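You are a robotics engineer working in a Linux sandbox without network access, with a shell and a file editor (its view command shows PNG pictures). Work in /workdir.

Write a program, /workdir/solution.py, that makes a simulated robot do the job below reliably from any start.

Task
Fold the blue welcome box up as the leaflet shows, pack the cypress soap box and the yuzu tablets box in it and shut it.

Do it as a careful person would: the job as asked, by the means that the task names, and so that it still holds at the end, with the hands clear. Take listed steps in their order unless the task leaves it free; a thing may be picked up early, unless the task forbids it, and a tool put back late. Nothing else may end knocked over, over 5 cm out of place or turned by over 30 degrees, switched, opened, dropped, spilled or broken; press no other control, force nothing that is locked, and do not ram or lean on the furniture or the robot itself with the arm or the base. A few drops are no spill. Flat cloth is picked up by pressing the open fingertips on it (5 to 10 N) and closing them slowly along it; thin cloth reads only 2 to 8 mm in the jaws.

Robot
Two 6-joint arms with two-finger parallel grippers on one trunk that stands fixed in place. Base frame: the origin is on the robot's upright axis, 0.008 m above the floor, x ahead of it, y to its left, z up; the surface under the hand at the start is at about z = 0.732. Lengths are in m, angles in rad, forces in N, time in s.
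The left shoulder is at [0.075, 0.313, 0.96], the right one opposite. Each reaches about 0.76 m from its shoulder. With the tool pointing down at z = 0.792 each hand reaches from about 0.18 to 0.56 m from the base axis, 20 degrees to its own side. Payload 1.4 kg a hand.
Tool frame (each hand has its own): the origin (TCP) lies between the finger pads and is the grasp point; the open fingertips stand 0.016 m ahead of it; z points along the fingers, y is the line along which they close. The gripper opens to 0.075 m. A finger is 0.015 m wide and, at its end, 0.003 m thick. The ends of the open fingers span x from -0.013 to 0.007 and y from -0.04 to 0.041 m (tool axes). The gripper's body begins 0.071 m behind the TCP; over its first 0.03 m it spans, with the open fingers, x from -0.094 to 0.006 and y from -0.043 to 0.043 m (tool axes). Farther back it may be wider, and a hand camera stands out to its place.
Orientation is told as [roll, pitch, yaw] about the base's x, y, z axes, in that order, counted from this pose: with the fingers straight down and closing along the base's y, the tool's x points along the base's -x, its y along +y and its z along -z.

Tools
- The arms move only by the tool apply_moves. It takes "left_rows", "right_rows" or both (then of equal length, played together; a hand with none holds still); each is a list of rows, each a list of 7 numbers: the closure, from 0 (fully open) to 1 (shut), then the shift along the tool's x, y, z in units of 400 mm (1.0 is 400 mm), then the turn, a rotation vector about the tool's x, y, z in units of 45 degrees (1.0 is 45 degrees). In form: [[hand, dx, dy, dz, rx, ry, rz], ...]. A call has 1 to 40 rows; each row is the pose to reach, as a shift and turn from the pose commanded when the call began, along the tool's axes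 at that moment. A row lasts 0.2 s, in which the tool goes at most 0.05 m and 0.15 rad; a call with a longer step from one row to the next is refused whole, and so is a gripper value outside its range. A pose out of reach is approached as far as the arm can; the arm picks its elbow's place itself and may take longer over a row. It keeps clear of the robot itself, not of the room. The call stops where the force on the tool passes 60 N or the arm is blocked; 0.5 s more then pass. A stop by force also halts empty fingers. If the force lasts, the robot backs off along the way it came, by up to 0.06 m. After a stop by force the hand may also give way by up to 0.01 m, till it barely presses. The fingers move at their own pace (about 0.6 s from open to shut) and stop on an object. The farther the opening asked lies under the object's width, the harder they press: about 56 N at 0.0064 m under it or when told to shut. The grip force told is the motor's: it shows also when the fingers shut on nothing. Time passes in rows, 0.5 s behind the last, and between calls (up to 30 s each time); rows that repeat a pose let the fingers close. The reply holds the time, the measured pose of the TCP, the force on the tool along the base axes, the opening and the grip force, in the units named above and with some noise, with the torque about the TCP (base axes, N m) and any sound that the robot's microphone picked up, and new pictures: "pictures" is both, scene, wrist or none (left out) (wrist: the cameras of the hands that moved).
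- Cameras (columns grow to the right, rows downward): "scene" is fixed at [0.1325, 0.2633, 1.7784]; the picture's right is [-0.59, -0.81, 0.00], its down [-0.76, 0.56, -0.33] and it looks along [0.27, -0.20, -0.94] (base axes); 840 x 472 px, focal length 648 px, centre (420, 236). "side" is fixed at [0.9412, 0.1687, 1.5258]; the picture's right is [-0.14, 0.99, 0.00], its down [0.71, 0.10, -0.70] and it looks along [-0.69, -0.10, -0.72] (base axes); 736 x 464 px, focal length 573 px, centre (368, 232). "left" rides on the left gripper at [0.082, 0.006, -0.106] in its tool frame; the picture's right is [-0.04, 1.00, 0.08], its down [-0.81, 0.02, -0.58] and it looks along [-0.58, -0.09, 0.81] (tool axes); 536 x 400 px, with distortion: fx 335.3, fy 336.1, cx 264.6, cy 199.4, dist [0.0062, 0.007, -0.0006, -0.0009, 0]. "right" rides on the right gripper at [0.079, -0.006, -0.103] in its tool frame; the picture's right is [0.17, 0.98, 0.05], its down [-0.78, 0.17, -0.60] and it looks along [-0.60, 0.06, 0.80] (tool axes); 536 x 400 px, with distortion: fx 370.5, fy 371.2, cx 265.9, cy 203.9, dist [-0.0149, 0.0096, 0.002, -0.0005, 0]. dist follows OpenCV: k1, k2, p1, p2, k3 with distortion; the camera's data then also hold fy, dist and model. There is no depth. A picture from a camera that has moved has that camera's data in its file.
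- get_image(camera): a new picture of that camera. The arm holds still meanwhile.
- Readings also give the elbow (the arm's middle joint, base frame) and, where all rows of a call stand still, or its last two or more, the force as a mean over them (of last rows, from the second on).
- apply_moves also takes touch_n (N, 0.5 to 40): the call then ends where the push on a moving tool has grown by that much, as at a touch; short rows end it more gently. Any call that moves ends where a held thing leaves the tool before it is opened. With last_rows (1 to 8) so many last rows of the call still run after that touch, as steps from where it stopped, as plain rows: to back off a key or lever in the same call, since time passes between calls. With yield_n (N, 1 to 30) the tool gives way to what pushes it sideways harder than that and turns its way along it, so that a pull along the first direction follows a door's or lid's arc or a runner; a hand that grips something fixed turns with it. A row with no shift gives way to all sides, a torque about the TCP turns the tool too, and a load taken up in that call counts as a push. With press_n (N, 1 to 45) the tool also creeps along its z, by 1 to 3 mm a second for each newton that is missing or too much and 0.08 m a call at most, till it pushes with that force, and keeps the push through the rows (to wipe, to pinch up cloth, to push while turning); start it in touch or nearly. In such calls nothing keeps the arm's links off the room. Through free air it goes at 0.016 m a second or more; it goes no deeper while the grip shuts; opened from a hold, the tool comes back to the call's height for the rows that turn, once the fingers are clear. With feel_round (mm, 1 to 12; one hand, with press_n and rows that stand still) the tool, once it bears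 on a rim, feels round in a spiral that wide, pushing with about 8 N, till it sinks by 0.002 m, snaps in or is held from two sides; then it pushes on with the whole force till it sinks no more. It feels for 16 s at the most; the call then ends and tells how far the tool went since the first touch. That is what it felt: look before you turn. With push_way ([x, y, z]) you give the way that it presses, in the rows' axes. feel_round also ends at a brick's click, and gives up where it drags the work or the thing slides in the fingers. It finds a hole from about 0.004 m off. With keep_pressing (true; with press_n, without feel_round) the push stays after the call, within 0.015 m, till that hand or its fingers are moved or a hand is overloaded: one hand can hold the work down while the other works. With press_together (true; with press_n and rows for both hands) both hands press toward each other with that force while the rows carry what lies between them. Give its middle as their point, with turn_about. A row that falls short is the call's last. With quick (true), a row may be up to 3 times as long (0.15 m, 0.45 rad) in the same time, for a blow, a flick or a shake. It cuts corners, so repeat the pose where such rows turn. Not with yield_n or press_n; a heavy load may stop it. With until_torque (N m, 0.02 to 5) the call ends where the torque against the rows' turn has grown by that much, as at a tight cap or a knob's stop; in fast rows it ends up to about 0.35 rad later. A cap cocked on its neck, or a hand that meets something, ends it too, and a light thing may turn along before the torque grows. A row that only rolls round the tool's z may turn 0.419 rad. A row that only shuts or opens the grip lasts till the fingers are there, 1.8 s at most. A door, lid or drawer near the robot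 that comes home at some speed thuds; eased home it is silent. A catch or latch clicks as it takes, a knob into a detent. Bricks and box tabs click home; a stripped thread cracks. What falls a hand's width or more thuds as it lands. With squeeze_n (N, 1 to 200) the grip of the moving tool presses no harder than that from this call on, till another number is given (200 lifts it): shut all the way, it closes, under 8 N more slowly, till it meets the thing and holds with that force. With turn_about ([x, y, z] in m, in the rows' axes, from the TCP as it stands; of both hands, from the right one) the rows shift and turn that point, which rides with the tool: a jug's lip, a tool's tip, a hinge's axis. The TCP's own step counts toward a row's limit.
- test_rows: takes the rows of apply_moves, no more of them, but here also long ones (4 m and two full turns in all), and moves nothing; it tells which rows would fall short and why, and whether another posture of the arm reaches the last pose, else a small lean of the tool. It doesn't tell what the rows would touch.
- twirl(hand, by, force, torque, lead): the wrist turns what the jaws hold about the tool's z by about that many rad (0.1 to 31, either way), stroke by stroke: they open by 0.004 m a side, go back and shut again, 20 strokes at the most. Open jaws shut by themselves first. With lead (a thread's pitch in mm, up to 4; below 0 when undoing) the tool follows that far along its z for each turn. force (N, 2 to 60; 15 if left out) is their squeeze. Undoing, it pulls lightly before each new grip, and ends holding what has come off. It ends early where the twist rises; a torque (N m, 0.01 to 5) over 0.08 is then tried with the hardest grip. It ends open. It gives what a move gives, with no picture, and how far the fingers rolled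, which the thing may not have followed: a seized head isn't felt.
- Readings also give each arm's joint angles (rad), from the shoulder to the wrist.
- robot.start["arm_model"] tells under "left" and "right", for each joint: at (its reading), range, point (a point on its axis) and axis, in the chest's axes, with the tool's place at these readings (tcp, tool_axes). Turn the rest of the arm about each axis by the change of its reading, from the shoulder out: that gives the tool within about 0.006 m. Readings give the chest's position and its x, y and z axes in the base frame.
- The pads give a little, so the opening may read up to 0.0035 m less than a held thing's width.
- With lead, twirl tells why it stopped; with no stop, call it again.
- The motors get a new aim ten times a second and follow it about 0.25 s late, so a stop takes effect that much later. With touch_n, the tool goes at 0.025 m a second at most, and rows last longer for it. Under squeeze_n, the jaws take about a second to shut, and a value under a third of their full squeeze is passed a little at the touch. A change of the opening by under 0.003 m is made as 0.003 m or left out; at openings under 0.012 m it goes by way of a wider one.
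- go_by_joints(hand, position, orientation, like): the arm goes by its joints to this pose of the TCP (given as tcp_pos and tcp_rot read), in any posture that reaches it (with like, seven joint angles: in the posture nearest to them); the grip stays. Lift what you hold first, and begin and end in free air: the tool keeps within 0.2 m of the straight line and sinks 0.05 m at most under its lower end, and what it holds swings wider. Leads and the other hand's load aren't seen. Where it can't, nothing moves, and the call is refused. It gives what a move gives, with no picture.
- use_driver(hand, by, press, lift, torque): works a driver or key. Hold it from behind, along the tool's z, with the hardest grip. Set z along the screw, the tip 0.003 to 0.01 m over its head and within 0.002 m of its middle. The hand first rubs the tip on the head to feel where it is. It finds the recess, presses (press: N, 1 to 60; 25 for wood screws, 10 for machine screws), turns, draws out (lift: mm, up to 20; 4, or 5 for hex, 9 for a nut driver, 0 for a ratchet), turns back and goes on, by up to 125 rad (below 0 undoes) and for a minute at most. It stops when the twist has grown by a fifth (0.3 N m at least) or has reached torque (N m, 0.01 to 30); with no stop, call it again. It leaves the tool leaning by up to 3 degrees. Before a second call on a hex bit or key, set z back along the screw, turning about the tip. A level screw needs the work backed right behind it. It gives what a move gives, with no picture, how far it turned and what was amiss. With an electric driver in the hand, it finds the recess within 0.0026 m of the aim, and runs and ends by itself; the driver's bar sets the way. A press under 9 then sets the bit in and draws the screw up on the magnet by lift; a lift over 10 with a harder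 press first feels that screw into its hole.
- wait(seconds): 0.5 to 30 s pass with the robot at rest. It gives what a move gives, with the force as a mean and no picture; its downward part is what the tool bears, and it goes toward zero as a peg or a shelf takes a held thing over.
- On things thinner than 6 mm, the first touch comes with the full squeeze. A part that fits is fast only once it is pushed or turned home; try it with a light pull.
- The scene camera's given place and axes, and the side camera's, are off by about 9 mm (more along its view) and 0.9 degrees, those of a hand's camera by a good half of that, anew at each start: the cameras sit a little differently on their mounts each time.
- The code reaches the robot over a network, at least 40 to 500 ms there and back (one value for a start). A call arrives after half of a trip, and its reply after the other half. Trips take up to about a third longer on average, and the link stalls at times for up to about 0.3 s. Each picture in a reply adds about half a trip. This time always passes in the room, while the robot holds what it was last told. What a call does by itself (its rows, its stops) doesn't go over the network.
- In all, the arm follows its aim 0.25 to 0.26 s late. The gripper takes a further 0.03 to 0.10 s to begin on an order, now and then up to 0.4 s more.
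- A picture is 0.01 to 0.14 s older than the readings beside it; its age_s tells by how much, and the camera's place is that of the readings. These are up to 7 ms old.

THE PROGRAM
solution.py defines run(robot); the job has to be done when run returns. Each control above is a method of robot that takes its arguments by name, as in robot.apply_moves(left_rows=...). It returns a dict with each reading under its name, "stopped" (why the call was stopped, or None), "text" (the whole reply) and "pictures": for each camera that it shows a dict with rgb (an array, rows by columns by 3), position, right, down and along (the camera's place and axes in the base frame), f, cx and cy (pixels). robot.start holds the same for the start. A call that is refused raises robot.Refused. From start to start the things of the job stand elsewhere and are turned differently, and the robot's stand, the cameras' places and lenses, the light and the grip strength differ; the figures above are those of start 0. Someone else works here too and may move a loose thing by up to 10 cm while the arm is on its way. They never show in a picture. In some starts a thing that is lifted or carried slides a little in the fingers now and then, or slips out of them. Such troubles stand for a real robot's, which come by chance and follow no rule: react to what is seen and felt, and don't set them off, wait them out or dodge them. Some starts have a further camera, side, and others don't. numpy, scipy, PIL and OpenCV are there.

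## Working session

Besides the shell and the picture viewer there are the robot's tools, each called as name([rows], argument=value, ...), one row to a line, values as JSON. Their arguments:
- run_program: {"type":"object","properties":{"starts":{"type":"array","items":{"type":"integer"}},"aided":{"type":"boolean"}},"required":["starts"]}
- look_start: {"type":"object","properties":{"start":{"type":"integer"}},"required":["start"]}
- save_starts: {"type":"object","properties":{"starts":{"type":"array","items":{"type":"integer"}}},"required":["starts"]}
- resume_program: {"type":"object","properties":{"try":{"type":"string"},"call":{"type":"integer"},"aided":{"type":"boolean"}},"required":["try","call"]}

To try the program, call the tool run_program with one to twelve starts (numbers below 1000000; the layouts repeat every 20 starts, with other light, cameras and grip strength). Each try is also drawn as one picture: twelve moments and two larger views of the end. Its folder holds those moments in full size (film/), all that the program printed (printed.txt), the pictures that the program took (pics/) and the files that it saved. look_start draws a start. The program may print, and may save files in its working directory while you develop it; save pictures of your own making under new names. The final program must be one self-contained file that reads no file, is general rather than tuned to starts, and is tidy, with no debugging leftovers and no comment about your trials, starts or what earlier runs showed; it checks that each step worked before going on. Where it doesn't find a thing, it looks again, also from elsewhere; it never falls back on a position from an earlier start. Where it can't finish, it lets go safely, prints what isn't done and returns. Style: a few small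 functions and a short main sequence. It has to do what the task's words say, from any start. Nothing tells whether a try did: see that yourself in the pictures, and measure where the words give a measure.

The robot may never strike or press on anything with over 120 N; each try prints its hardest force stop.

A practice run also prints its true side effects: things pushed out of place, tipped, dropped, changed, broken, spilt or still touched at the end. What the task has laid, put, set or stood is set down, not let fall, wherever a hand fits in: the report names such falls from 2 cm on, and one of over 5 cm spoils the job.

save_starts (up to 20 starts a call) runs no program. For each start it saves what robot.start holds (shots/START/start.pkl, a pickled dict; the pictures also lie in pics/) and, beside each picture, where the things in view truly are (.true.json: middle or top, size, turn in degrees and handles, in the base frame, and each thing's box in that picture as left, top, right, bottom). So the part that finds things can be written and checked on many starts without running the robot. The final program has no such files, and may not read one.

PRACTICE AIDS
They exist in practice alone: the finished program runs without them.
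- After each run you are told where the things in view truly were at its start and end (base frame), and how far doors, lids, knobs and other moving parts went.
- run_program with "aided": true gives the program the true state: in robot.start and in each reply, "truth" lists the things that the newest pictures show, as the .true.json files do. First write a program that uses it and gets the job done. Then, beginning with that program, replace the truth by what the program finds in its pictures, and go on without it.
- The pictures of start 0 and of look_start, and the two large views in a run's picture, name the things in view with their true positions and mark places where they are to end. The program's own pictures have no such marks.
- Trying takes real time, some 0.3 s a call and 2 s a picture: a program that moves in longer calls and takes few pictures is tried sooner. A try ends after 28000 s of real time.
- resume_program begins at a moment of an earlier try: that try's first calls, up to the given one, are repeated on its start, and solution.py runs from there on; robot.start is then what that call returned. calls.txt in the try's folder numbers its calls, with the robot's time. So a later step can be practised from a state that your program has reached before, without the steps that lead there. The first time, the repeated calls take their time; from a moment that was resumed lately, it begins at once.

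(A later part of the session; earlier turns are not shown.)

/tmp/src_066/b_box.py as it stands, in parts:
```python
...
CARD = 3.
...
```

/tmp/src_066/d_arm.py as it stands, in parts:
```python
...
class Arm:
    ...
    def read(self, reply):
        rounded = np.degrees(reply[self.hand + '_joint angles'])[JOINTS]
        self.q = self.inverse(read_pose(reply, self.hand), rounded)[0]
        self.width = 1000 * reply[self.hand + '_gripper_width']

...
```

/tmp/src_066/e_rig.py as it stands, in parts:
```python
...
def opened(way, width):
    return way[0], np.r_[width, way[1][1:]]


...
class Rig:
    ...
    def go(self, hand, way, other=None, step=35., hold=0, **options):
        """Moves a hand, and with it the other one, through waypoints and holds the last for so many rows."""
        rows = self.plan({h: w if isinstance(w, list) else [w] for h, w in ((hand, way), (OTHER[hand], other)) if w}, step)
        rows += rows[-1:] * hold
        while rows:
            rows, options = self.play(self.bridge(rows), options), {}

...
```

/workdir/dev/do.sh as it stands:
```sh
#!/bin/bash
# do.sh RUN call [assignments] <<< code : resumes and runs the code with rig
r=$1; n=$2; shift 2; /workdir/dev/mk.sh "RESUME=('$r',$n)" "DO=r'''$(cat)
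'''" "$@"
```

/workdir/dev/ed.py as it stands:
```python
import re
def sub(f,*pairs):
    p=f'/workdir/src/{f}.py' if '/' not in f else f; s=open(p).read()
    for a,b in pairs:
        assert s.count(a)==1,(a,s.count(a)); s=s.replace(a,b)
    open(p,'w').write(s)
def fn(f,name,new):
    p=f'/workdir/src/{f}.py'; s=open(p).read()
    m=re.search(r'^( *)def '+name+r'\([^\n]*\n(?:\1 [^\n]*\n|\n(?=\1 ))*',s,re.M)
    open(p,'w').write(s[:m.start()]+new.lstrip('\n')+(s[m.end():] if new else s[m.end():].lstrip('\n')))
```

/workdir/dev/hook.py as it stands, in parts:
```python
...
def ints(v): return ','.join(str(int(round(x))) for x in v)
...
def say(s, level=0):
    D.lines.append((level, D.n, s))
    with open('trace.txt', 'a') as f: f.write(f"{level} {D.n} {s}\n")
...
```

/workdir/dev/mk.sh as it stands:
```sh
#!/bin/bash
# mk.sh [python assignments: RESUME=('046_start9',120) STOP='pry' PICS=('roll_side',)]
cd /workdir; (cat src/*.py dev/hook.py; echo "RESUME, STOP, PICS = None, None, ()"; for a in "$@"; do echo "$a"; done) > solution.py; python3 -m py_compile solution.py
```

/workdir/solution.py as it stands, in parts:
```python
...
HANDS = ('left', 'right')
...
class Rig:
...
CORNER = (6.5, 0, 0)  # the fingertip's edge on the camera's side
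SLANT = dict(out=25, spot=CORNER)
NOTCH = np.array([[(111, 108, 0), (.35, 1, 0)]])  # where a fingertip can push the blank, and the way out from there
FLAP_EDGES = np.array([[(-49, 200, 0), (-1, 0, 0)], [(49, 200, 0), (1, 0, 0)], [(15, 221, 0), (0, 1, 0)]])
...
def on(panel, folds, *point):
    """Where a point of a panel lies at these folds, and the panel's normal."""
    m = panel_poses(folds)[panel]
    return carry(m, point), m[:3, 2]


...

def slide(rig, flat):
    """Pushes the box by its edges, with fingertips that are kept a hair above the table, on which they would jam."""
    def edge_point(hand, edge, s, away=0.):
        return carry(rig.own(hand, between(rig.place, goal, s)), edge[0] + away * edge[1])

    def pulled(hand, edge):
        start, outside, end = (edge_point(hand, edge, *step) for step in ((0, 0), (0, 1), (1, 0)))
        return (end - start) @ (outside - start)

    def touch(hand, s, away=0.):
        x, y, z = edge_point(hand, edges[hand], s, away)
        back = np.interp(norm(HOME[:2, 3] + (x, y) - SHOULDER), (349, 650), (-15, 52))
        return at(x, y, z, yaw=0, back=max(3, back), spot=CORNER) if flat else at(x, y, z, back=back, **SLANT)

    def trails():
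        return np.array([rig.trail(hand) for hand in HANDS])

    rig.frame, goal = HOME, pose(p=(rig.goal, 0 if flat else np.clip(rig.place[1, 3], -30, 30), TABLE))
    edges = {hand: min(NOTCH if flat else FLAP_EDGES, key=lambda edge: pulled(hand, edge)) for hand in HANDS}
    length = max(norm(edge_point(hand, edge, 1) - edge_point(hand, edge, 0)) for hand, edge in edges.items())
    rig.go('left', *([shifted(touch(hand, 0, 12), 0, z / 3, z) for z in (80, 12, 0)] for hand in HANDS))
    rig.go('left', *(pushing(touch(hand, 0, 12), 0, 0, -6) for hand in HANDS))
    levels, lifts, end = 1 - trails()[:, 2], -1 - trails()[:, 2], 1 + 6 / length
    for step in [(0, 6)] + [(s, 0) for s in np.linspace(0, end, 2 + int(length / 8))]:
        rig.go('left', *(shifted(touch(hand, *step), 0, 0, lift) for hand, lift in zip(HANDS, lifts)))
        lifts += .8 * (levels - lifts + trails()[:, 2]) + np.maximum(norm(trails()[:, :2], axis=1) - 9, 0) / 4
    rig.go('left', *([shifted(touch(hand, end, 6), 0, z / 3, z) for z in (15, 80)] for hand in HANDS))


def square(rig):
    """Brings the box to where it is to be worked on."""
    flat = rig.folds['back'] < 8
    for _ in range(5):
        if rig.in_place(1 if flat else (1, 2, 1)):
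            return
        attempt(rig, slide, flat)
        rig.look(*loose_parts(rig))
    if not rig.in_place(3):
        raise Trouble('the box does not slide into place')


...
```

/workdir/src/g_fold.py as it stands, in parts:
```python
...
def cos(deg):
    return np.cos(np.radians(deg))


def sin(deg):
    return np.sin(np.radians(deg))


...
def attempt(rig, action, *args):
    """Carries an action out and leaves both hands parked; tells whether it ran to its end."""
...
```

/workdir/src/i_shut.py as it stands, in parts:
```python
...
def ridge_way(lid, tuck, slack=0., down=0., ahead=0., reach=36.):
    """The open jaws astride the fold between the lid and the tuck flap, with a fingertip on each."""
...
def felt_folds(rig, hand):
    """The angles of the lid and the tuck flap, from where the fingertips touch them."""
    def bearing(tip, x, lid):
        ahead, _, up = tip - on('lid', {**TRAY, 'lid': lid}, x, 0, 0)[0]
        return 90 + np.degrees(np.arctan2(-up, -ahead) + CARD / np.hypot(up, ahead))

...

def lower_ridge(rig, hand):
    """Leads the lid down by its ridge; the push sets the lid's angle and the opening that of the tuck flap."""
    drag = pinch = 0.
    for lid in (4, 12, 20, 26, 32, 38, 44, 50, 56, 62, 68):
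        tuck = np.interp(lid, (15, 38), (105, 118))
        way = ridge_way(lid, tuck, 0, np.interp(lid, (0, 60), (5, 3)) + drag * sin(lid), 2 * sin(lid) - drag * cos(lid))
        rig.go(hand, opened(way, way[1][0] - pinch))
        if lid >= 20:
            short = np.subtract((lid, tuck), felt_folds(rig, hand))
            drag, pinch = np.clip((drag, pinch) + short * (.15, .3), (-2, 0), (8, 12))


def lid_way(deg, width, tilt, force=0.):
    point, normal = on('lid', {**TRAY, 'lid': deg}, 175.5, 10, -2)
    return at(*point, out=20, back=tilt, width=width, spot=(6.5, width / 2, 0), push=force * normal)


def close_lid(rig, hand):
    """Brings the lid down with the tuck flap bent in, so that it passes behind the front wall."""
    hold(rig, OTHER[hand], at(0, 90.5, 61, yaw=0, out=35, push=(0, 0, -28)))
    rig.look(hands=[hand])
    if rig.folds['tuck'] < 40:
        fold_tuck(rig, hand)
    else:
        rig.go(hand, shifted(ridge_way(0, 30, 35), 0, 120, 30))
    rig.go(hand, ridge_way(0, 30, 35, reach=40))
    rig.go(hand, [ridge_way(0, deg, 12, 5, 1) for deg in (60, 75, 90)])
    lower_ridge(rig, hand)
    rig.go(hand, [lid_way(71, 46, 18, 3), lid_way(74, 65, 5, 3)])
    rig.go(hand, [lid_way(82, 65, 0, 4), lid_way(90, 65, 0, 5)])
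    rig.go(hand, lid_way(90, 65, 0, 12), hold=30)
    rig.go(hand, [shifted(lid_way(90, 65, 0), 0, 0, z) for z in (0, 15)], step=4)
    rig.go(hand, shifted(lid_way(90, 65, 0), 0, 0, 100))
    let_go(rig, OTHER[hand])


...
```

resume_program(try="071_start37", call=423, aided=true)

```text
start 37: the program ran to its end; ended at 1032 s after 30 calls; force stops 0; side effects: none; picture: runs/076_start37/film.png
truly, at the start (base frame, m): blue welcome box middle [0.319, -0.067, 0.743], turned -101.0 degrees; cypress soap box middle [0.576, -0.334, 0.75], turned 0.0 degrees; blue welcome box inside top [0.323, -0.068, 0.744], turned -101.0 degrees; yuzu tablets box middle [0.492, 0.277, 0.75], turned 167.0 degrees; blue welcome box left wall top middle [0.347, 0.085, 0.743], turned to -0.0 degrees (shut 90.0, open 0.0); blue welcome box left outer wall middle [0.341, 0.054, 0.743], turned to -0.0 degrees (shut 90.0, open 0.0); blue welcome box left inner wall middle [0.353, 0.116, 0.743], turned to -0.0 degrees (shut 90.0, open 0.0); blue welcome box left front ear middle [0.262, 0.058, 0.743], turned to -0.0 degrees (shut 90.0, open 0.0); blue welcome box left back ear middle [0.417, 0.029, 0.743], turned to 0.0 degrees (shut 90.0, open 0.0); blue welcome box front wall middle [0.24, -0.052, 0.743], turned to 0.0 degrees (shut 90.0, open 0.0); blue welcome box back wall middle [0.398, -0.081, 0.743], turned to -0.0 degrees (shut 90.0, open 0.0); blue welcome box left lid wing middle [0.495, 0.005, 0.743], turned to 0.0 degrees (shut 90.0, open 0.0); blue welcome box lid middle [0.476, -0.096, 0.743], turned to -0.0 degrees (shut 90.0, open 0.0); blue welcome box right front ear middle [0.221, -0.163, 0.743], turned to -0.0 degrees (shut 90.0,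 open 0.0); blue welcome box right outer wall middle [0.297, -0.187, 0.743], turned to -0.0 degrees (shut 90.0, open 0.0); blue welcome box right back ear middle [0.376, -0.192, 0.743], turned to 0.0 degrees (shut 90.0, open 0.0)
truly, at the end (base frame, m): blue welcome box middle [0.393, 0.014, 0.743], turned -89.0 degrees; cypress soap box middle [0.405, 0.017, 0.753], turned 91.0 degrees; yuzu tablets box middle [0.401, 0.012, 0.771], turned 91.0 degrees; blue welcome box left wall top middle [0.392, 0.104, 0.8], turned to 92.3 degrees (shut 90.0, open 0.0); blue welcome box left outer wall middle [0.392, 0.107, 0.772], turned to 89.5 degrees (shut 90.0, open 0.0); blue welcome box right wall top middle [0.394, -0.076, 0.8], turned to 92.8 degrees (shut 90.0, open 0.0); blue welcome box left lid wing middle [0.393, 0.095, 0.777], turned to 91.7 degrees (shut 90.0, open 0.0); blue welcome box left inner wall middle [0.392, 0.1, 0.772], turned to 86.9 degrees (shut 90.0, open 0.0); blue welcome box right outer wall middle [0.394, -0.08, 0.772], turned to 89.5 degrees (shut 90.0, open 0.0); blue welcome box right inner wall middle [0.393, -0.073, 0.772], turned to 86.4 degrees (shut 90.0, open 0.0); blue welcome box right lid wing middle [0.395, -0.068, 0.777], turned to 90.7 degrees (shut 90.0, open 0.0); blue welcome box right back ear middle [0.422, -0.076, 0.77], turned to 89.5 degrees (shut 90.0, open 0.0); blue welcome box front wall middle [0.341, 0.013, 0.771], turned to 89.3 degrees (shut 90.0, open 0.0); blue welcome box lid middle [0.393, 0.014, 0.798], turned to 91.3 degrees (shut 90.0, open 0.0); blue welcome box tuck flap middle [0.344, 0.013, 0.771], turned to 88.2 degrees (shut 90.0, open 0.0); blue welcome box back wall middle [0.444, 0.014, 0.772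], turned to 91.1 degrees (shut 90.0, open 0.0)
truly, parts that move: blue welcome box left wall top turns from 90 (shut) to 0 (open) degrees: -0 at the start, -0 to 92.4 on the way, 92.3 at the end; blue welcome box left outer wall turns from 90 (shut) to 0 (open) degrees: -0 at the start, -0 to 90.4 on the way, 89.5 at the end; blue welcome box left inner wall turns from 90 (shut) to 0 (open) degrees: -0 at the start, -0 to 86.9 on the way, 86.9 at the end; blue welcome box left front ear turns from 90 (shut) to 0 (open) degrees: -0 at the start, -0 to -0 on the way, -0 at the end; blue welcome box left back ear turns from 90 (shut) to 0 (open) degrees: 0 at the start, 0 to 90 on the way, 90 at the end; blue welcome box front wall turns from 90 (shut) to 0 (open) degrees: 0 at the start, 0 to 89.4 on the way, 89.3 at the end; blue welcome box back wall turns from 90 (shut) to 0 (open) degrees: -0 at the start, -0 to 91.3 on the way, 91.1 at the end; blue welcome box left lid wing turns from 90 (shut) to 0 (open) degrees: 0 at the start, 0 to 91.7 on the way, 91.7 at the end
STOP 116 s
```

```bash
cd /workdir && cat runs/076_start37/trace.txt | cut -c1-200 | tail -n +10
```

```text
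1 433 fold_tuck+11 tuck=53|| r 31,31,227 e0,1,1 -1.3 53.1 0.1
1 434 close_lid+8 || r 65,5,202 e2,1,3 -1.3 53.1 0.0
1 435 close_lid+9 lid=5 tuck=86|| r 42,10,159 e-1,6,-4 5.0 86.5 0.2
1 436 lower_ridge+6 back=91 lid=9 tuck=96|| r 28,9,151 e-4,5,1 9.0 95.7 1.0
1 437 lower_ridge+6 lid=16 tuck=104|| r 17,9,141 e-3,5,-2 15.8 104.5 0.3
1 438 lower_ridge+6 lid=24|| r 7,9,132 e-4,5,-2 24.5 103.8 0.9
0 438 felt 23,106 w41
1 439 lower_ridge+6 lid=32|| r -1,10,123 e-7,6,-2 31.9 103.8 1.1
0 439 felt 32,106 w41
1 440 lower_ridge+6 lid=36|| r -6,11,120 e-6,7,1 35.8 105.3 1.4
0 440 felt 37,108 w38
1 441 lower_ridge+6 lid=42 tuck=111|| r -10,11,113 e-6,7,1 41.6 110.9 1.0
0 441 felt 43,114 w35
1 442 lower_ridge+6 lid=49|| r -16,11,104 e-6,7,-2 48.7 111.6 1.5
0 442 felt 50,115 w35
1 443 lower_ridge+6 lid=56|| r -20,11,95 e-6,7,-4 55.8 111.7 0.9
0 443 felt 57,116 w35
1 444 lower_ridge+6 lid=61 tuck=115|box 1,0,3| r -21,12,89 e-3,8,-2 60.7 115.3 2.3
0 444 felt 62,122 w33
1 445 lower_ridge+6 lid=67|box 1,0,3| r -24,11,81 e-3,8,-3 67.1 115.0 1.8
0 445 felt 68,122 w33
1 446 lower_ridge+6 lid=74 tuck=110|box 2,0,3| r -26,12,72 e-3,8,-5 74.2 110.3 0.6
0 446 felt 74,119 w36
1 447 close_lid+11 lid=69 tuck=103|box 1,0,3| r -38,7,79 e5,3,-1 68.8 102.7 1.3
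1 448 close_lid+12 lid=90 tuck=89|box 1,0,3| r -42,7,60 e4,4,-5 90.2 89.4 0.3
1 449 close_lid+13 |box 1,0,3| r -42,8,57 e4,4,-8 91.4 88.2 0.1
1 450 close_lid+14 |box 1,0,3| r -46,7,76 e0,3,-4 91.3 88.2 0.1
1 451 close_lid+15 |box 1,0,3| r -44,5,161 e2,1,-3 91.3 88.2 0.0
1 452 let_go+1 |box 1,-1,3| l -2,139,168 e-1,-1,-3 91.3 88.2 0.0
1 453 park+2 |box 1,-1,3| l -104,224,175 e1,-1,0 r -103,227,176 e2,2,1 91.3 88.2 0.0
0 453   c 12,3,90 z3 t0 y 8,-2,90 z21 t0
0 453 STOP
```

```bash
cd /workdir && cat > /tmp/e.py <<'EOF'
exec(open('/workdir/dev/ed.py').read())
fn('i_shut','lower_ridge','''def lower_ridge(rig, hand):
    """Leads the lid down by its ridge till the tuck flap is in; the push sets the one's angle, the opening the other's."""
    drag = pinch = 0.
    for lid in (4, 12, 20, 26, 32, 38, 44, 50, 55, 60, 64, 68, 72):
        tuck = np.interp(lid, (12, 32), (105, 118))
        way = ridge_way(lid, tuck, 0, np.interp(lid, (0, 60), (5, 3)) + drag * sin(lid), 2 * sin(lid) - drag * cos(lid))
        rig.go(hand, opened(way, way[1][0] - pinch))
        felt = felt_folds(rig, hand)
        if felt[0] > 64:
            break
        if lid >= 20:
            drag, pinch = np.clip((drag, pinch) + np.subtract((lid, tuck), felt) * (.15, .3), (-2, 0), (8, 12))
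    rig.go(hand, [lid_way(71, 46, 18, 3 + drag / 2), lid_way(75, 65, 5, 4 + drag / 2)])
''')
sub('i_shut',("    rig.go(hand, [lid_way(71, 46, 18, 3), lid_way(74, 65, 5, 3)])\n",""),("+ CARD / np.hypot(up, ahead)","+ CARD / 2 / np.hypot(up, ahead)"))
EOF
python3 /tmp/e.py; cat > /tmp/ff.txt <<'EOF'
_ff=felt_folds
def ff(rig,h):
    o=_ff(rig,h); say(f'felt {ints(o)} w{rig.arms[h].width:.0f}'); return o
close_lid.__globals__['felt_folds']=ff
attempt(rig, close_lid, 'right')
EOF
grep -h "^0.*close_lid" runs/071_start{29,25}/trace.txt; n=$(grep -h "^0.*close_lid" runs/071_start29/trace.txt | cut -d' ' -f2); dev/do.sh 071_start29 $n "FINE=('lid','tuck')" < /tmp/ff.txt; grep "^0 " runs/071_start26/trace.txt | cut -c1-200
```

```text
0 386 close_lid right
0 421 close_lid right
0 2 blank 280,170,8
0 55 cal 0,1,0,0,1,-1 m-1,-7,-10 0,0,0,-2,-2,0 m7,0,4 W-1,-2,0
0 59   spot 0.90@397,502 e0,1,-1 | 0.81@438,-128 e1,2,0
0 59 set_aside 
0 63   near 0.72@439,-125 e-1,0,0
0 65   near 0.50@440,-125 e-2,1,0
0 73   c 196,-415,172 z0 t0 y 154,312,141 z0 t0
0 77   spot 1.49@542,-212 e-1,0,0 | 0.78@399,500 e-2,1,-1
0 81   look 288,172,8 e0,0,0 
0 81 slide 
0 114   look 271,7,0 e1,-1,0 back-0-1
0 114 pry left 36 104
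0 124   look 250,17,-3 e1,-1,0 back15-0
0 124 slide 
0 125 ! slide+20 right hand : row 7 (row 7: the arm would meet the robot's body; short by 0.014 m and 0.0 rad)
0 125 TROUBLE a move has ended early (out of reach)
0 130   look 249,17,-3 e1,-1,0 back15-0
0 130 slide 
0 131 ! slide+20 right hand : row 6 (row 6: the arm would meet the robot's body; short by 0.004 m and 0.0 rad)
0 131 TROUBLE a move has ended early (out of reach)
0 136   look 250,17,-3 e1,-1,0 back15-1
0 136 slide 
0 137 ! slide+20 right hand : row 6 (row 6: the arm would meet the robot's body; short by 0.023 m and 0.0 rad)
0 137 TROUBLE a move has ended early (out of reach)
0 142   look 250,17,-3 e1,-1,0 back15-1
0 142 slide 
0 143 ! slide+20 right hand : row 6 (row 6: the arm would meet the robot's body; short by 0.004 m and 0.0 rad)
0 143 TROUBLE a move has ended early (out of reach)
0 148   look 250,17,-3 e1,-1,0 back15-1
0 148 slide 
0 149 ! slide+20 right hand : row 7 (row 7: the arm would meet the robot's body; short by 0.014 m and 0.0 rad)
0 149 TROUBLE a move has ended early (out of reach)
0 154   look 249,17,-3 e1,-1,0 back15-1
0 154 FAILED the box does not slide into place
```

resume_program(try="071_start29", call=386, aided=true)

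```text
start 29: the program ran to its end; ended at 955 s after 29 calls; force stops 0; side effects: none; picture: runs/077_start29/film.png
truly, at the start (base frame, m): blue welcome box middle [0.345, 0.054, 0.749], turned -93.0 degrees; cypress soap box middle [0.515, -0.247, 0.757], turned 140.0 degrees; blue welcome box inside top [0.349, 0.054, 0.751], turned -93.0 degrees; yuzu tablets box middle [0.573, 0.34, 0.756], turned 129.0 degrees; blue welcome box left inner wall middle [0.356, 0.24, 0.749], turned to -0.0 degrees (shut 90.0, open 0.0); blue welcome box right inner wall middle [0.334, -0.132, 0.749], turned to -0.0 degrees (shut 90.0, open 0.0); blue welcome box left wall top middle [0.354, 0.208, 0.749], turned to -0.0 degrees (shut 90.0, open 0.0); blue welcome box left front ear middle [0.273, 0.171, 0.749], turned to -0.0 degrees (shut 90.0, open 0.0); blue welcome box right wall top middle [0.336, -0.101, 0.749], turned to -0.0 degrees (shut 90.0, open 0.0); blue welcome box left outer wall middle [0.352, 0.176, 0.749], turned to -0.0 degrees (shut 90.0, open 0.0); blue welcome box right outer wall middle [0.338, -0.068, 0.749], turned to -0.0 degrees (shut 90.0, open 0.0); blue welcome box right front ear middle [0.26, -0.054, 0.749], turned to -0.0 degrees (shut 90.0, open 0.0)
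truly, at the end (base frame, m): blue welcome box middle [0.384, 0.007, 0.749], turned -93.0 degrees; cypress soap box middle [0.397, 0.006, 0.76], turned -92.0 degrees; blue welcome box inside top [0.388, 0.007, 0.751], turned -93.0 degrees; yuzu tablets box middle [0.399, 0.004, 0.778], turned 87.0 degrees; blue welcome box left lid wing middle [0.386, 0.089, 0.821], turned to 91.6 degrees (shut 90.0, open 0.0); blue welcome box left wall top middle [0.389, 0.097, 0.807], turned to 93.7 degrees (shut 90.0, open 0.0); blue welcome box left front ear middle [0.361, 0.099, 0.776], turned to 89.4 degrees (shut 90.0, open 0.0); blue welcome box right lid wing middle [0.378, -0.073, 0.821], turned to 92.8 degrees (shut 90.0, open 0.0); blue welcome box right wall top middle [0.38, -0.083, 0.807], turned to 91.9 degrees (shut 90.0, open 0.0); blue welcome box left outer wall middle [0.389, 0.101, 0.778], turned to 89.5 degrees (shut 90.0, open 0.0); blue welcome box right front ear middle [0.351, -0.081, 0.776], turned to 89.4 degrees (shut 90.0, open 0.0); blue welcome box left inner wall middle [0.389, 0.094, 0.778], turned to 85.5 degrees (shut 90.0, open 0.0); blue welcome box tuck flap middle [0.331, 0.01, 0.859], turned to 55.3 degrees (shut 90.0, open 0.0); blue welcome box right outer wall middle [0.379, -0.086, 0.778], turned to 89.5 degrees (shut 90.0, open 0.0); blue welcome box right inner wall middle [0.38, -0.079, 0.779], turned to 87.4 degrees (shut 90.0, open 0.0); blue welcome box left back ear middle [0.418, 0.096, 0.776], turned to 89.5 degrees (shut 90.0, open 0.0)
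truly, parts that move: blue welcome box left inner wall turns from 90 (shut) to 0 (open) degrees: -0 at the start, -0 to 110 on the way, 85.5 at the end; blue welcome box right inner wall turns from 90 (shut) to 0 (open) degrees: -0 at the start, -0.1 to 110 on the way, 87.4 at the end; blue welcome box left wall top turns from 90 (shut) to 0 (open) degrees: -0 at the start, -0 to 99.6 on the way, 93.7 at the end; blue welcome box left front ear turns from 90 (shut) to 0 (open) degrees: -0 at the start, -20.6 to 151.5 on the way, 89.4 at the end; blue welcome box right wall top turns from 90 (shut) to 0 (open) degrees: -0 at the start, -0.4 to 97.7 on the way, 91.9 at the end; blue welcome box left outer wall turns from 90 (shut) to 0 (open) degrees: -0 at the start, -0.1 to 90.4 on the way, 89.5 at the end; blue welcome box right outer wall turns from 90 (shut) to 0 (open) degrees: -0 at the start, -0.1 to 90.4 on the way, 89.5 at the end; blue welcome box right front ear turns from 90 (shut) to 0 (open) degrees: -0 at the start, -20.6 to 148.7 on the way, 89.4 at the end
STOP 1230 s
```

```bash
cd /workdir && cat runs/077_start29/trace.txt | cut -c1-120 | grep -v fold_tuck; awk '$2>=114 && $2<=126' runs/071_start26/trace.txt | cut -c1-160; grep -n "def make_room" -A32 src/*.py | cut -d- -f3- ; cat dev/leaf.py | cut -c1-250
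```

```text
0 386 close_lid right
1 387 hold+3 || l 1,90,75 e1,-1,3 -1.0 -0.2
1 388 hold+4 || l -3,93,54 e-3,2,-7 -1.0 -0.2
0 390   look 381,10,-2 e2,1,0 front89+2 back90-0 lfe90+0 lbe90-4 lw92+2 lo90+1 lt94-8 li86+1 rfe89-1 rbe89-4 rw93-2 ro90
1 397 close_lid+8 || r 64,4,201 e1,0,2 -0.7 52.6
1 398 close_lid+9 lid=6 tuck=84|| r 44,9,161 e0,5,-2 5.9 83.5
1 399 lower_ridge+6 back=90 lid=10 tuck=93|| r 28,8,152 e-3,4,2 10.3 92.8
0 399 felt 5,99 w37
1 400 lower_ridge+6 lid=17 tuck=100|| r 16,8,143 e-4,4,-1 17.1 100.3
0 400 felt 14,101 w37
1 401 lower_ridge+6 lid=27|| r 5,10,131 e-6,6,-1 26.7 100.8
0 401 felt 24,102 w41
1 402 lower_ridge+6 lid=34 tuck=102|| r -4,10,123 e-10,6,-2 34.1 102.4
0 402 felt 34,102 w38
1 403 lower_ridge+6 lid=37 tuck=109|| r -7,10,119 e-8,6,1 36.9 108.9
0 403 felt 38,109 w33
1 404 lower_ridge+6 lid=42 tuck=113|| r -12,10,114 e-7,6,2 42.2 112.6
0 404 felt 44,112 w30
1 405 lower_ridge+6 lid=47 tuck=119|| r -15,10,108 e-5,6,2 47.0 119.4
0 405 felt 49,118 w28
1 406 lower_ridge+6 lid=54|| r -20,10,100 e-6,6,1 53.9 119.4
0 406 felt 55,118 w28
1 407 lower_ridge+6 lid=60|| r -23,10,93 e-6,6,0 59.5 119.4
0 407 felt 60,118 w28
1 408 lower_ridge+6 lid=65|| r -26,10,86 e-6,6,-1 65.4 119.1
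0 408 felt 65,119 w28
1 409 lower_ridge+12 lid=67 tuck=69|| r -39,5,80 e4,1,1 67.4 68.7
1 410 close_lid+11 lid=84 tuck=60|| r -43,5,66 e3,1,1 83.7 60.0
1 411 close_lid+12 front=90 lid=85 tuck=52|| r -43,6,63 e2,2,-2 85.4 51.7
1 412 close_lid+13 lid=71 tuck=55|| r -40,4,80 e6,0,1 71.2 54.8
1 413 close_lid+14 lid=52|| r -44,6,163 e2,2,-2 51.7 55.3
1 414 let_go+1 || l -3,138,169 e-2,-1,-2 51.7 55.3
1 415 park+2 || l -105,224,175 e0,-1,0 r -103,225,175 e2,0,0 51.7 55.3
0 415   c 13,0,-89 z3 t0 y 15,-2,90 z22 t0
0 415 STOP
0 114   look 271,7,0 e1,-1,0 back-0-1
0 114 pry left 36 104
1 115 pry+7 || l 73,104,14 e0,0,3
1 116 pry+8 || l 68,107,-6 e-6,3,-7
1 117 pry+9 || l 68,107,-5 e-3,3,-7 w71
1 118 pry+10 back=36 lbe=9|box -19,14,-3| l 56,116,12 e-8,12,-10 w51
1 119 pry+11 floor=2 back=15 lbe=0|box -19,14,-3| l 70,112,11 e-1,8,-4
1 120 pry+12 floor=0|box -22,11,-3| l 72,104,109 e-1,0,-1
1 121 park+2 |box -22,11,-3| l -106,226,174 e-1,1,-1 r -102,225,177 e3,0,2
0 124   look 250,17,-3 e1,-1,0 back15-0
0 124 slide 
0 125 ! slide+20 right hand : row 7 (row 7: the arm would meet the robot's body; short by 0.014 m and 0.0 rad)
1 125 slide+20 || l -179,226,37.6 e1,12,35 r -200,189,52.2 e1,16,50
0 125 TROUBLE a move has ended early (out of reach)
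1 126 retreat+8 || l -180,226,129 e0,0,-1 r -202,189,130 e-2,0,0
src/h_pack.py:114:def make_room(rig):
    """Sets the small boxes aside where they are in the way."""
    rig.goal = flat_goal(rig)
    area = work_area(rig, rig.goal)
    for margin in range(13, 0, -2):
        items = [item for item in spot_items(rig, 2) if in_the_way(item, area, margin)]
        if not items:
            rig.park()
            rig.look()
            return
        attempt(rig, set_aside, items[0], area)
    raise Trouble('a small box stays in the way')


def put_in(rig, item, level):
    """Lays a small box in the tray, on so many others; the hand leans back, so that the wrist clears the open lid."""
    hand = nearer_hand(item)
    lean = take(rig, hand, item)
    rig.frame = rig.place
    carry_to(rig, hand, [at(20, 310, 30, yaw=-20, lean=lean), at(-25, 235, 30, lean=lean)])
    rig.look(hands=[])
    carry_to(rig, hand, [at(0, y, 92, lean=lean, back=14) for y in (200, 0)])
    set_down(rig, hand, at(12, 0, CARD + 11 + level * HEIGHT, lean=lean, back=14))
    rig.go(hand, shifted(rig.here(hand), -15, 150, 20))


def contents(rig):
    """The colour in the middle of the tray, apart from its brightness."""
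    view = rig.view('scene')
    points = carry(rig.place, [[(x, y, 25) for x in range(-10, 31, 2) for y in range(-30, 31, 2)]])
    colour = np.median(sample(surfaces(view)[0], project(view.pic, view.camera, points))[0], 0)
    return colour - colour.mean()

# clearance of every action to the leaflet in all layouts (mock rig)
exec(open('/workdir/dev/g3.py').read())
FEET=np.array([(581,215,529,-211),(710,250,658,-169),(677,266,703,-175),(600,228,529,-182),(735,199,606,-211),(648,370,603,-63),(465,447,594,50),(510,302,632,-108),(616,225,571,-195),(681,244,642,-185),(681,421,674,-21),(577,463,565,50),(603,354,532,
s0=shot(0)[0]; pic=s0['pictures']['scene']; cam=camera_pose(pic)
def ray(u,v): return cam[:3,:3]@[(u-pic['cx'])/pic['f'],(v-pic['cy'])/pic['f'],1]
def ground(u,v): r=ray(u,v); return cam[:3,3]+r*(732-cam[2,3])/r[2]
a,b=ground(292,226),ground(499,118); d=(b-a)/norm(b-a); r=ray(208,72); o=cam[:3,3]-a; top=cam[:3,3]+r*np.roots([r@r,2*r@o,o@o-297**2]).min()
LEAN,LEN=np.degrees(np.arctan2(norm((top-a)[:2]),(top-a)[2])),norm(top-a)
LP=[pose(rz(np.degrees(np.arctan2(*(f[1]-f[0])*(1,-1))))@ry(LEAN),(*f.mean(0),TABLE)) for f in FEET]
def clear(pts,k):
    p=carry(inv(LP[k]),pts); side=np.maximum(np.abs(p[:,1])-212,p[:,2]-LEN)
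    return np.where(side>0,np.hypot(side,np.maximum(-p[:,0],0)),np.maximum(-p[:,0],side)).min()
class Mock(Rig):
    def __init__(s,x,y=0):
        s.arms={h:Arm(s0,h) for h in HANDS}; s.frame=HOME; s.place=pose(p=(x,y,TABLE)); s.folds=dict.fromkeys(PANELS,0.); s.goal=x; s.rec=[]; s.heard=''; s.park(); s.rec=[]; s.frame=s.place
    def play(s,rows,options):
        f=sys._getframe(2)
        for row in rows:
            for h,r in row.items():
                a=s.arms[h]; a.told=r; a.q=a.command(r.tip,np.zeros(3),r.q)[0]; a.width=max(9,r.effort[0]); s.rec.append((f'{f.f_code.co_name}+{f.f_lineno-f.f_code.co_firstlineno}',h,arm_parts(a,a.q,a.width)))
        return []
    def look(s,*a,**k): s.frame=s.place
GOALS=[266,324,373,282,274,267,267,282,306,325,344,269,266,266,352,277,341,283,331,342]
def test(name,xs,folds,action,*args,lim=15):
    o=[]
    for x in sorted(set(xs)):
        m=Mock(x); m.folds.update(folds); action(m,*args); P=[(t,h,np.vstack([cloud(p)[0][::4] for p in parts[10:]]+parts[:10])) for t,h,parts in m.rec if max(p[:,0].max() for p in parts)>490]
        for k in range(20):
            if xs[k]==x and P:
                c,t,h,p=min(((clear(p,k),t,h,p) for t,h,p in P),key=lambda e:e[0])
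                if c<lim: w=p[np.argmin([clear(q[None],k) for q in p])]; o.append(f'{k}:{c:.0f}({t[-8:]} {h[0]} {ints(w-(0,0,TABLE))})')
    print(name,args,' '.join(o))
if __name__=='__main__':
    print('lean',LEAN,LEN,a,b)
    X1=[int(np.clip(g+45,340,380)//20*20) for g in GOALS]; X2=[380]*20; W=dict(back=82,front=82)
    test('pry',X1,{},pry,'right',-38,45); test('pry',X1,{},pry,'left',-38,45)
    for h in HANDS:
        test('back',X1,{},fold_back,h); test('press',X2,W,press_wall,h,1); test('ear',X2,W,fold_ear,h,'back'); test('roll',X2,W,roll_side,h); test('wing',X2,W,fold_wing,h); test('lid',X2,W,close_lid,h)
```

```bash
cd /workdir && cat > /tmp/e.py <<'EOF'
exec(open('/workdir/dev/ed.py').read())
sub('i_shut',("    rig.go(hand, [lid_way(71, 46, 18, 3 + drag / 2), lid_way(75, 65, 5, 4 + drag / 2)])\n",""),("felt[0] > 64","felt[0] > 66"),
("    rig.go(hand, [lid_way(82, 65, 0, 4), lid_way(90, 65, 0, 5)])\n","""    rig.go(hand, lid_way(73, 38, 28, 3), step=1)
    rig.go(hand, lid_way(76, 44, 15, 4), step=1)
    rig.go(hand, lid_way(82, 65, 0, 4), step=1.5)
    rig.go(hand, lid_way(90, 65, 0, 5))
"""))
EOF
python3 /tmp/e.py; dev/do.sh 071_start29 386 "FINE=('lid','tuck')" < /tmp/ff.txt; sed -n '/^def flat_goal/,/^def make_room/p' src/h_pack.py; grep -n "^def " src/h_pack.py src/f_items.py src/c_see.py | cut -c1-120
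```

```text
def flat_goal(rig):
    """Where the flat blank is to lie: as near to HOME as the leaflet, which stands somewhere behind it, surely allows."""
    ways = np.array([rz(deg)[:, 0] for deg in range(-22, 23, 2)]).T
    behind = np.maximum((np.vstack(outlines(rig.place, {})) @ ways).max(0), 530)
    room = (behind - (np.vstack(outlines(np.eye(4), {})) @ ways).max(0)) / ways[0]
    return min(HOME[0, 3], room.min())


def work_area(rig, x):
    """How far each cell of MAP is from where the blank and the hands will pass."""
    free = np.ones(MAP.shape[:2], np.uint8)
    for s in np.linspace(0, 1, 12):
        for p in outlines(between(rig.place, pose(p=(x, 0, TABLE)), s), {}):
            cv2.fillConvexPoly(free, cells(p), 0)
    for near, far, side in ((x - 110, 480, 200), (x - 55, 435, 215), (325, 375, 260), (x, min(x + 45, 380) + 261, 135)):
        cv2.fillConvexPoly(free, cells(np.array([(near, -side, 0), (near, side, 0), (far, side, 0), (far, -side, 0)])), 0)
    return CELL * cv2.distanceTransform(free, cv2.DIST_L2, 5)


def in_the_way(item, area, margin):
    points = [(a * item.size[0], b * item.size[1], 0) for a in (-.5, 0, .5) for b in (-.5, .5)]
    columns, rows = cells(carry(item.place, points)).T
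    return area[rows, columns].min() < margin


def bare_table(view, distance):
    """How far each cell of MAP is from the table's rim and from other things than the small box at that distance."""
    colours, wood, pale = (cv2.blur(view.from_above(m, TABLE), (3, 3)) for m in surfaces(view))
    ring, table = (distance > 60) & (distance < 90), wood * pale > .3
    if table[ring].mean() < .3:
        return np.zeros_like(wood)
    change = colours - np.median(colours[ring & table], 0)
    steep = cv2.morphologyEx(colours, cv2.MORPH_GRADIENT, np.ones((3, 3))).max(2)
    odd = ((np.ptp(change, axis=2) > .2) | (np.abs(change.mean(2)) > .4) | (steep > .1)) & (distance > 62)
    _, marks, sizes, _ = cv2.connectedComponentsWithStats(np.uint8(odd))
    room = CELL * cv2.distanceTransform(np.uint8(~odd | (sizes[marks, cv2.CC_STAT_AREA] < 150)), cv2.DIST_L2, 5)
    _, patches = cv2.connectedComponents(np.uint8(room > 12))
    return room * (patches == patches.flat[distance.argmin()])


def free_spot(rig, hand, item, area):
    """A place near a small box that is clear of everything and of the work area, and easy to reach."""
    distance, reach = (norm(MAP[..., :2] - p, axis=2) for p in (item.place[:2, 3], SHOULDER * (1, SIDE[hand])))
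    room = np.maximum(*(bare_table(rig.view(camera), distance) for camera in ('scene', hand)))
    clearance = cv2.erode(np.minimum(room, area), np.ones(np.int32(item.size / CELL)))
    merit = np.minimum(clearance, 30) - 100 * (clearance < 12) - distance / 20 - np.maximum(np.abs(reach - 370) - 110, 0) / 4
    if merit.max() < -20:
        raise Trouble('there is no free place for a small box that is in the way')
    return pose(p=MAP.reshape(-1, 3)[merit.argmax()] + (0, 0, TABLE))


def set_aside(rig, item, area):
    hand = nearer_hand(item)
    spot, lean = free_spot(rig, hand, item, area), take(rig, hand, item)
    rig.frame = spot
    carry_to(rig, hand, at(0, 0, 20, yaw=0, lean=lean))
    set_down(rig, hand, at(0, 0, 5, yaw=0, lean=lean))


def make_room(rig):
src/h_pack.py:5:def nearer_hand(item):
src/h_pack.py:9:def best_grasp(rig, hand, item):
src/h_pack.py:21:def take(rig, hand, item):
src/h_pack.py:41:def carry_to(rig, hand, way, step=25.):
src/h_pack.py:47:def set_down(rig, hand, way):
src/h_pack.py:55:def flat_goal(rig):
src/h_pack.py:63:def work_area(rig, x):
src/h_pack.py:74:def in_the_way(item, area, margin):
src/h_pack.py:80:def bare_table(view, distance):
src/h_pack.py:95:def free_spot(rig, hand, item, area):
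src/h_pack.py:106:def set_aside(rig, item, area):
src/h_pack.py:114:def make_room(rig):
src/h_pack.py:128:def put_in(rig, item, level):
src/h_pack.py:140:def contents(rig):
src/h_pack.py:148:def pack(rig):
src/f_items.py:9:def surfaces(view):
src/f_items.py:18:def edge_maps(image):
src/f_items.py:25:def item_scores(view, maps, frame, grid):
src/f_items.py:41:def apart(items):
src/f_items.py:50:def find_items(view, centre, reach):
src/f_items.py:62:def spot_items(rig, count):
src/c_see.py:9:def cells(points):
src/c_see.py:77:def fit_edges(views, model, sigma, reaches):
src/c_see.py:95:def search_box(view, place, folds, reach, turns):
src/c_see.py:114:def aim_camera(view, place, spread):
src/c_see.py:129:def fit_camera(view, place, spreads):
src/c_see.py:139:def fit_box(views, place, folds):
src/c_see.py:152:def track_box(views, place, folds, choices):
```

resume_program(try="071_start29", call=386, aided=true)

```text
start 29: the program ran to its end; ended at 964 s after 32 calls; force stops 0; side effects: none; picture: runs/078_start29/film.png
truly, at the start (base frame, m): blue welcome box middle [0.345, 0.054, 0.749], turned -93.0 degrees; cypress soap box middle [0.515, -0.247, 0.757], turned 140.0 degrees; blue welcome box inside top [0.349, 0.054, 0.751], turned -93.0 degrees; yuzu tablets box middle [0.573, 0.34, 0.756], turned 129.0 degrees; blue welcome box left inner wall middle [0.356, 0.24, 0.749], turned to -0.0 degrees (shut 90.0, open 0.0); blue welcome box right inner wall middle [0.334, -0.132, 0.749], turned to -0.0 degrees (shut 90.0, open 0.0); blue welcome box left wall top middle [0.354, 0.208, 0.749], turned to -0.0 degrees (shut 90.0, open 0.0); blue welcome box left front ear middle [0.273, 0.171, 0.749], turned to -0.0 degrees (shut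 90.0, open 0.0); blue welcome box right wall top middle [0.336, -0.101, 0.749], turned to -0.0 degrees (shut 90.0, open 0.0); blue welcome box left outer wall middle [0.352, 0.176, 0.749], turned to -0.0 degrees (shut 90.0, open 0.0); blue welcome box right outer wall middle [0.338, -0.068, 0.749], turned to -0.0 degrees (shut 90.0, open 0.0); blue welcome box right front ear middle [0.26, -0.054, 0.749], turned to -0.0 degrees (shut 90.0, open 0.0)
truly, at the end (base frame, m): blue welcome box middle [0.384, 0.007, 0.749], turned -93.0 degrees; cypress soap box middle [0.396, 0.005, 0.76], turned -92.0 degrees; blue welcome box inside top [0.388, 0.007, 0.751], turned -93.0 degrees; yuzu tablets box middle [0.399, 0.004, 0.778], turned 87.0 degrees; blue welcome box left wall top middle [0.389, 0.097, 0.807], turned to 93.7 degrees (shut 90.0, open 0.0); blue welcome box right wall top middle [0.38, -0.083, 0.807], turned to 91.9 degrees (shut 90.0, open 0.0); blue welcome box left outer wall middle [0.389, 0.101, 0.778], turned to 89.5 degrees (shut 90.0, open 0.0); blue welcome box left lid wing middle [0.39, 0.088, 0.784], turned to 91.6 degrees (shut 90.0, open 0.0); blue welcome box left inner wall middle [0.389, 0.093, 0.778], turned to 85.5 degrees (shut 90.0, open 0.0); blue welcome box right outer wall middle [0.379, -0.086, 0.778], turned to 89.5 degrees (shut 90.0, open 0.0); blue welcome box right inner wall middle [0.38, -0.079, 0.779], turned to 87.4 degrees (shut 90.0, open 0.0); blue welcome box right lid wing middle [0.381, -0.074, 0.784], turned to 92.8 degrees (shut 90.0, open 0.0); blue welcome box front wall middle [0.333, 0.01, 0.778], turned to 89.3 degrees (shut 90.0, open 0.0); blue welcome box tuck flap middle [0.336, 0.01, 0.777], turned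 to 88.1 degrees (shut 90.0, open 0.0); blue welcome box lid middle [0.385, 0.007, 0.805], turned to 91.4 degrees (shut 90.0, open 0.0); blue welcome box back wall middle [0.435, 0.004, 0.778], turned to 91.2 degrees (shut 90.0, open 0.0)
truly, parts that move: blue welcome box left inner wall turns from 90 (shut) to 0 (open) degrees: -0 at the start, -0 to 85.5 on the way, 85.5 at the end; blue welcome box right inner wall turns from 90 (shut) to 0 (open) degrees: -0 at the start, -0 to 87.4 on the way, 87.4 at the end; blue welcome box left wall top turns from 90 (shut) to 0 (open) degrees: -0 at the start, -0 to 93.8 on the way, 93.7 at the end; blue welcome box left front ear turns from 90 (shut) to 0 (open) degrees: -0 at the start, -0 to -0 on the way, -0 at the end; blue welcome box right wall top turns from 90 (shut) to 0 (open) degrees: -0 at the start, -0 to 91.9 on the way, 91.9 at the end; blue welcome box left outer wall turns from 90 (shut) to 0 (open) degrees: -0 at the start, -0 to 90.4 on the way, 89.5 at the end; blue welcome box right outer wall turns from 90 (shut) to 0 (open) degrees: -0 at the start, -0 to 89.5 on the way, 89.5 at the end; blue welcome box right front ear turns from 90 (shut) to 0 (open) degrees: -0 at the start, -0 to -0 on the way, -0 at the end
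STOP 98 s
```

```bash
cd /workdir && cat runs/078_start29/trace.txt | cut -c1-120 | awk '$2>=404'
```

```text
1 404 lower_ridge+6 lid=40 tuck=117|| r -10,10,113 e-5,6,1 40.4 117.3
0 404 felt 42,115 w32
1 405 lower_ridge+6 lid=47|| r -15,10,105 e-5,6,-1 47.4 118.3
0 405 felt 49,116 w32
1 406 lower_ridge+6 lid=53 tuck=126|| r -18,10,98 e-3,6,-1 w28 53.4 126.5
0 406 felt 55,124 w28
1 407 lower_ridge+6 lid=58 tuck=123|| r -21,9,91 e-3,6,-2 57.9 122.9
0 407 felt 59,119 w32
1 408 lower_ridge+6 lid=63|| r -23,10,84 e-3,6,-2 63.3 122.8
0 408 felt 64,120 w32
1 409 lower_ridge+6 lid=67|| r -24,10,79 e-2,6,-2 67.0 122.8
0 409 felt 68,120 w32
1 410 close_lid+11 lid=71 tuck=111|| r -30,8,73 e-2,4,-2 71.1 111.4
1 411 close_lid+12 lid=76 tuck=100|| r -35,6,70 e-3,3,-4 76.1 100.5
1 412 close_lid+13 lid=80 tuck=98|| r -43,6,71 e2,2,-4 80.0 98.1
1 413 close_lid+14 lid=89 tuck=91|| r -42,7,62 e4,3,-3 88.7 90.9
1 414 close_lid+15 lid=92 tuck=88|| r -44,7,58 e2,3,-7 91.5 88.1
1 415 close_lid+16 || r -44,6,76 e1,2,-4 91.4 88.1
1 416 close_lid+17 || r -45,6,162 e1,2,-3 91.4 88.1
1 417 let_go+1 || l -3,138,169 e-1,-1,-2 91.4 88.1
1 418 park+2 || l -106,224,174 e-1,-1,-1 r -105,224,175 e0,-1,0 91.4 88.1
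0 418   c 12,-1,-89 z3 t0 y 15,-2,90 z22 t0
0 418 STOP
```

```bash
cd /workdir && for r in runs/071_* runs/066_*; do grep "^0 " $r/trace.txt | grep -A3 "pry left" | grep -v "pry left" | head -3 | cut -d' ' -f3- | tr '\n' '|' | cut -c1-130; done; cat > /tmp/e.py <<'EOF'
exec(open('/workdir/dev/ed.py').read())
sub('i_shut',("(12, 32), (105, 118)","(12, 32), (105, 116)"))
sub('g_fold',("""    edges = {hand: min(NOTCH if flat else FLAP_EDGES, key=lambda edge: pulled(hand, edge)) for hand in HANDS}
""","""    notch = on('back', rig.folds, *NOTCH[0])[0], NOTCH[1]
    edges = {hand: notch if by_notches else min(FLAP_EDGES, key=lambda edge: pulled(hand, edge)) for hand in HANDS}
"""),
("NOTCH = np.array([[(111, 108, 0), (.35, 1, 0)]])","NOTCH = np.array([(111, 108, -CARD / 2), (.35, 1, 0)])"),
("def slide(rig, flat):","def slide(rig, by_notches):"),("spot=CORNER) if flat else","spot=CORNER) if by_notches else"),("0 if flat else np.clip(rig.place","0 if by_notches else np.clip(rig.place"),
("attempt(rig, slide, flat)\n","attempt(rig, slide, flat or rig.place[0, 3] < 285)  # no hand fits between a near box and the robot\n"))
EOF
python3 /tmp/e.py; dev/mk.sh "RESUME=('071_start26',124)" "STOP='fold_back'"; tail -2 solution.py
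```

```text
  look 306,-5,1 e1,0,0 back18+0|slide |  look 362,-9,0 e0,0,0 back18-1|
  look 271,-2,2 e1,1,0 back18-1|slide |  look 336,-1,2 e0,0,0 back18-1|
  look 260,20,-5 e0,0,0 back20-0|slide |  look 343,18,0 e0,0,0 back20-2|
  look 250,17,-3 e1,-1,0 back15-0|slide |! slide+20 right hand : row 7 (row 7: the arm would meet the robot's body; short by 0.014
  look 278,0,0 e1,0,0 back15+0|slide |  look 343,1,0 e0,0,0 back15-1|
  look 291,14,-2 e0,0,0 back17-1|slide |  look 357,15,0 e0,0,0 back17-2|
  look 318,8,1 e0,0,0 back18+0|slide |  look 364,10,0 e0,1,0 back18-2|
  look 274,3,0 e0,0,0 back18-1|slide |  look 339,4,-1 e-1,-1,0 back18-2|
  look 331,-4,0 e0,0,0 back16+0|slide |  look 384,-4,0 e-1,0,0 back16-1|
  look 261,10,-3 e1,1,-1 back15-1|slide |  look 345,12,0 e0,0,-1 back15-1|
  look 325,1,0 e0,0,0 back16-1|slide |  look 378,1,0 e-2,0,0 back16-1|
  look 333,-16,3 e0,1,0 back17-0|slide |  look 383,-15,0 e0,1,0 back17-1|
  look 257,-21,0 e-1,1,-1 back17+0|slide |  look 339,-19,0 e-1,0,0 back17+1|
  look 308,-2,-1 e1,0,0 back18-0|slide |  look 360,-6,2 e0,-1,1 back18-1|
  look 380,4,3 e0,-1,1 back18+1|pry right -38 45|  look 384,4,3 e-3,-1,0 floor17+0 front14+0 back17+1|
  look 277,3,1 e1,0,1 back18+0|slide |  look 338,5,0 e0,1,1 back18+3|
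  look 317,11,1 e0,0,0 back18+0|slide |  look 366,12,0 e-1,0,1 back18-2|
  look 272,11,-1 e0,0,0 floor9-1 back9-0|  look 267,10,-2 e2,0,1 floor0-0 back18+0|slide |
  look 261,6,-1 e0,1,0 back16+1|slide |  look 339,8,0 e0,1,0 back16+2|
  look 274,0,-1 e0,-1,0 back18+0|slide |  look 338,1,-1 e-1,0,0 back18-2|
  look 330,-11,2 e0,0,0 back15+1|slide |  look 384,-10,0 e-2,0,0 back15-1|
  look 260,8,-3 e1,0,-1 back15+1|slide |  look 344,11,0 e0,0,-1 back15-1|
  look 326,0,0 e-1,-1,0 back16+0|slide |  look 379,0,0 e-2,0,0 back16-1|
  look 340,-8,0 e0,0,0 back17+0|slide |  look 384,-6,0 e-1,1,0 back17-2|
RESUME=('071_start26',124)
STOP='fold_back'
```

resume_program(try="071_start26", call=124, aided=true)

```text
start 26: the program ran to its end; ended at 270 s after 63 calls; force stops 0; side effects: none; picture: runs/079_start26/film.png
truly, at the start (base frame, m): blue welcome box middle [0.29, 0.174, 0.74], turned -82.0 degrees; cypress soap box middle [0.439, -0.124, 0.747], turned -144.0 degrees; blue welcome box inside top [0.294, 0.175, 0.742], turned -82.0 degrees; yuzu tablets box middle [0.399, 0.504, 0.747], turned 149.0 degrees; blue pyjama top middle [0.406, 0.788, 0.773], its own corners (two of the hem, then the upper outer ends) [[0.452, 0.698, 0.742], [0.441, 0.789, 0.74], [0.466, 0.867, 0.743], [0.317, 0.739, 0.74]], the middle of its top edge [0.351, 0.875, 0.749], 23% lying open; blue welcome box left inner wall middle [0.265, 0.359, 0.74], turned to -0.0 degrees (shut 90.0, open 0.0); blue welcome box left wall top middle [0.269, 0.328, 0.74], turned to -0.0 degrees (shut 90.0, open 0.0); blue welcome box left outer wall middle [0.273, 0.296, 0.74], turned to -0.0 degrees (shut 90.0, open 0.0); blue welcome box right inner wall middle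 [0.316, -0.01, 0.74], turned to -0.0 degrees (shut 90.0, open 0.0); blue welcome box left front ear middle [0.196, 0.275, 0.74], turned to -0.0 degrees (shut 90.0, open 0.0); blue welcome box left back ear middle [0.353, 0.297, 0.74], turned to 0.0 degrees (shut 90.0, open 0.0); blue welcome box right wall top middle [0.311, 0.021, 0.74], turned to -0.0 degrees (shut 90.0, open 0.0)
truly, at the end (base frame, m): blue welcome box middle [0.381, -0.019, 0.751], turned -90.0 degrees; cypress soap box middle [0.542, -0.21, 0.747], turned -180.0 degrees; blue welcome box inside top [0.385, -0.019, 0.751], turned -90.0 degrees; yuzu tablets box middle [0.399, 0.504, 0.747], turned 149.0 degrees; blue welcome box right front ear middle [0.307, -0.132, 0.775], turned to 0.1 degrees (shut 90.0, open 0.0); blue welcome box right inner wall middle [0.382, -0.206, 0.751], turned to 0.0 degrees (shut 90.0, open 0.0); blue welcome box left front ear middle [0.306, 0.093, 0.775], turned to 1.1 degrees (shut 90.0, open 0.0); blue welcome box right wall top middle [0.382, -0.174, 0.751], turned to 0.0 degrees (shut 90.0, open 0.0); blue welcome box left inner wall middle [0.38, 0.167, 0.751], turned to 0.0 degrees (shut 90.0, open 0.0); blue welcome box right outer wall middle [0.382, -0.142, 0.751], turned to -0.0 degrees (shut 90.0, open 0.0); blue welcome box left wall top middle [0.38, 0.135, 0.751], turned to 0.1 degrees (shut 90.0, open 0.0); blue welcome box left outer wall middle [0.381, 0.103, 0.751], turned to 0.2 degrees (shut 90.0, open 0.0); blue welcome box front wall middle [0.306, -0.02, 0.775], turned to 17.2 degrees (shut 90.0, open 0.0); blue welcome box right back ear middle [0.46, -0.131, 0.741], turned to 0.1 degrees (shut 90.0, open 0.0); blue welcome box left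 back ear middle [0.459, 0.093, 0.741], turned to 0.1 degrees (shut 90.0, open 0.0); blue welcome box back wall middle [0.461, -0.019, 0.741], turned to 12.4 degrees (shut 90.0, open 0.0)
truly, parts that move: blue welcome box left inner wall turns from 90 (shut) to 0 (open) degrees: -0 at the start, -0 to -0 on the way, 0 at the end; blue welcome box left wall top turns from 90 (shut) to 0 (open) degrees: -0 at the start, -0.1 to 0.1 on the way, 0.1 at the end; blue welcome box left outer wall turns from 90 (shut) to 0 (open) degrees: -0 at the start, -0 to 1.1 on the way, 0.2 at the end; blue welcome box right inner wall turns from 90 (shut) to 0 (open) degrees: -0 at the start, -0 to -0 on the way, 0 at the end; blue welcome box left front ear turns from 90 (shut) to 0 (open) degrees: -0 at the start, -0 to 1.1 on the way, 1.1 at the end; blue welcome box left back ear turns from 90 (shut) to 0 (open) degrees: 0 at the start, 0 to 9.2 on the way, 0.1 at the end; blue welcome box right wall top turns from 90 (shut) to 0 (open) degrees: -0 at the start, -0 to -0 on the way, 0 at the end; blue welcome box left lid wing turns from 90 (shut) to 0 (open) degrees: 0 at the start, -0.1 to 0.1 on the way, 0 at the end
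STOP 248 s
```

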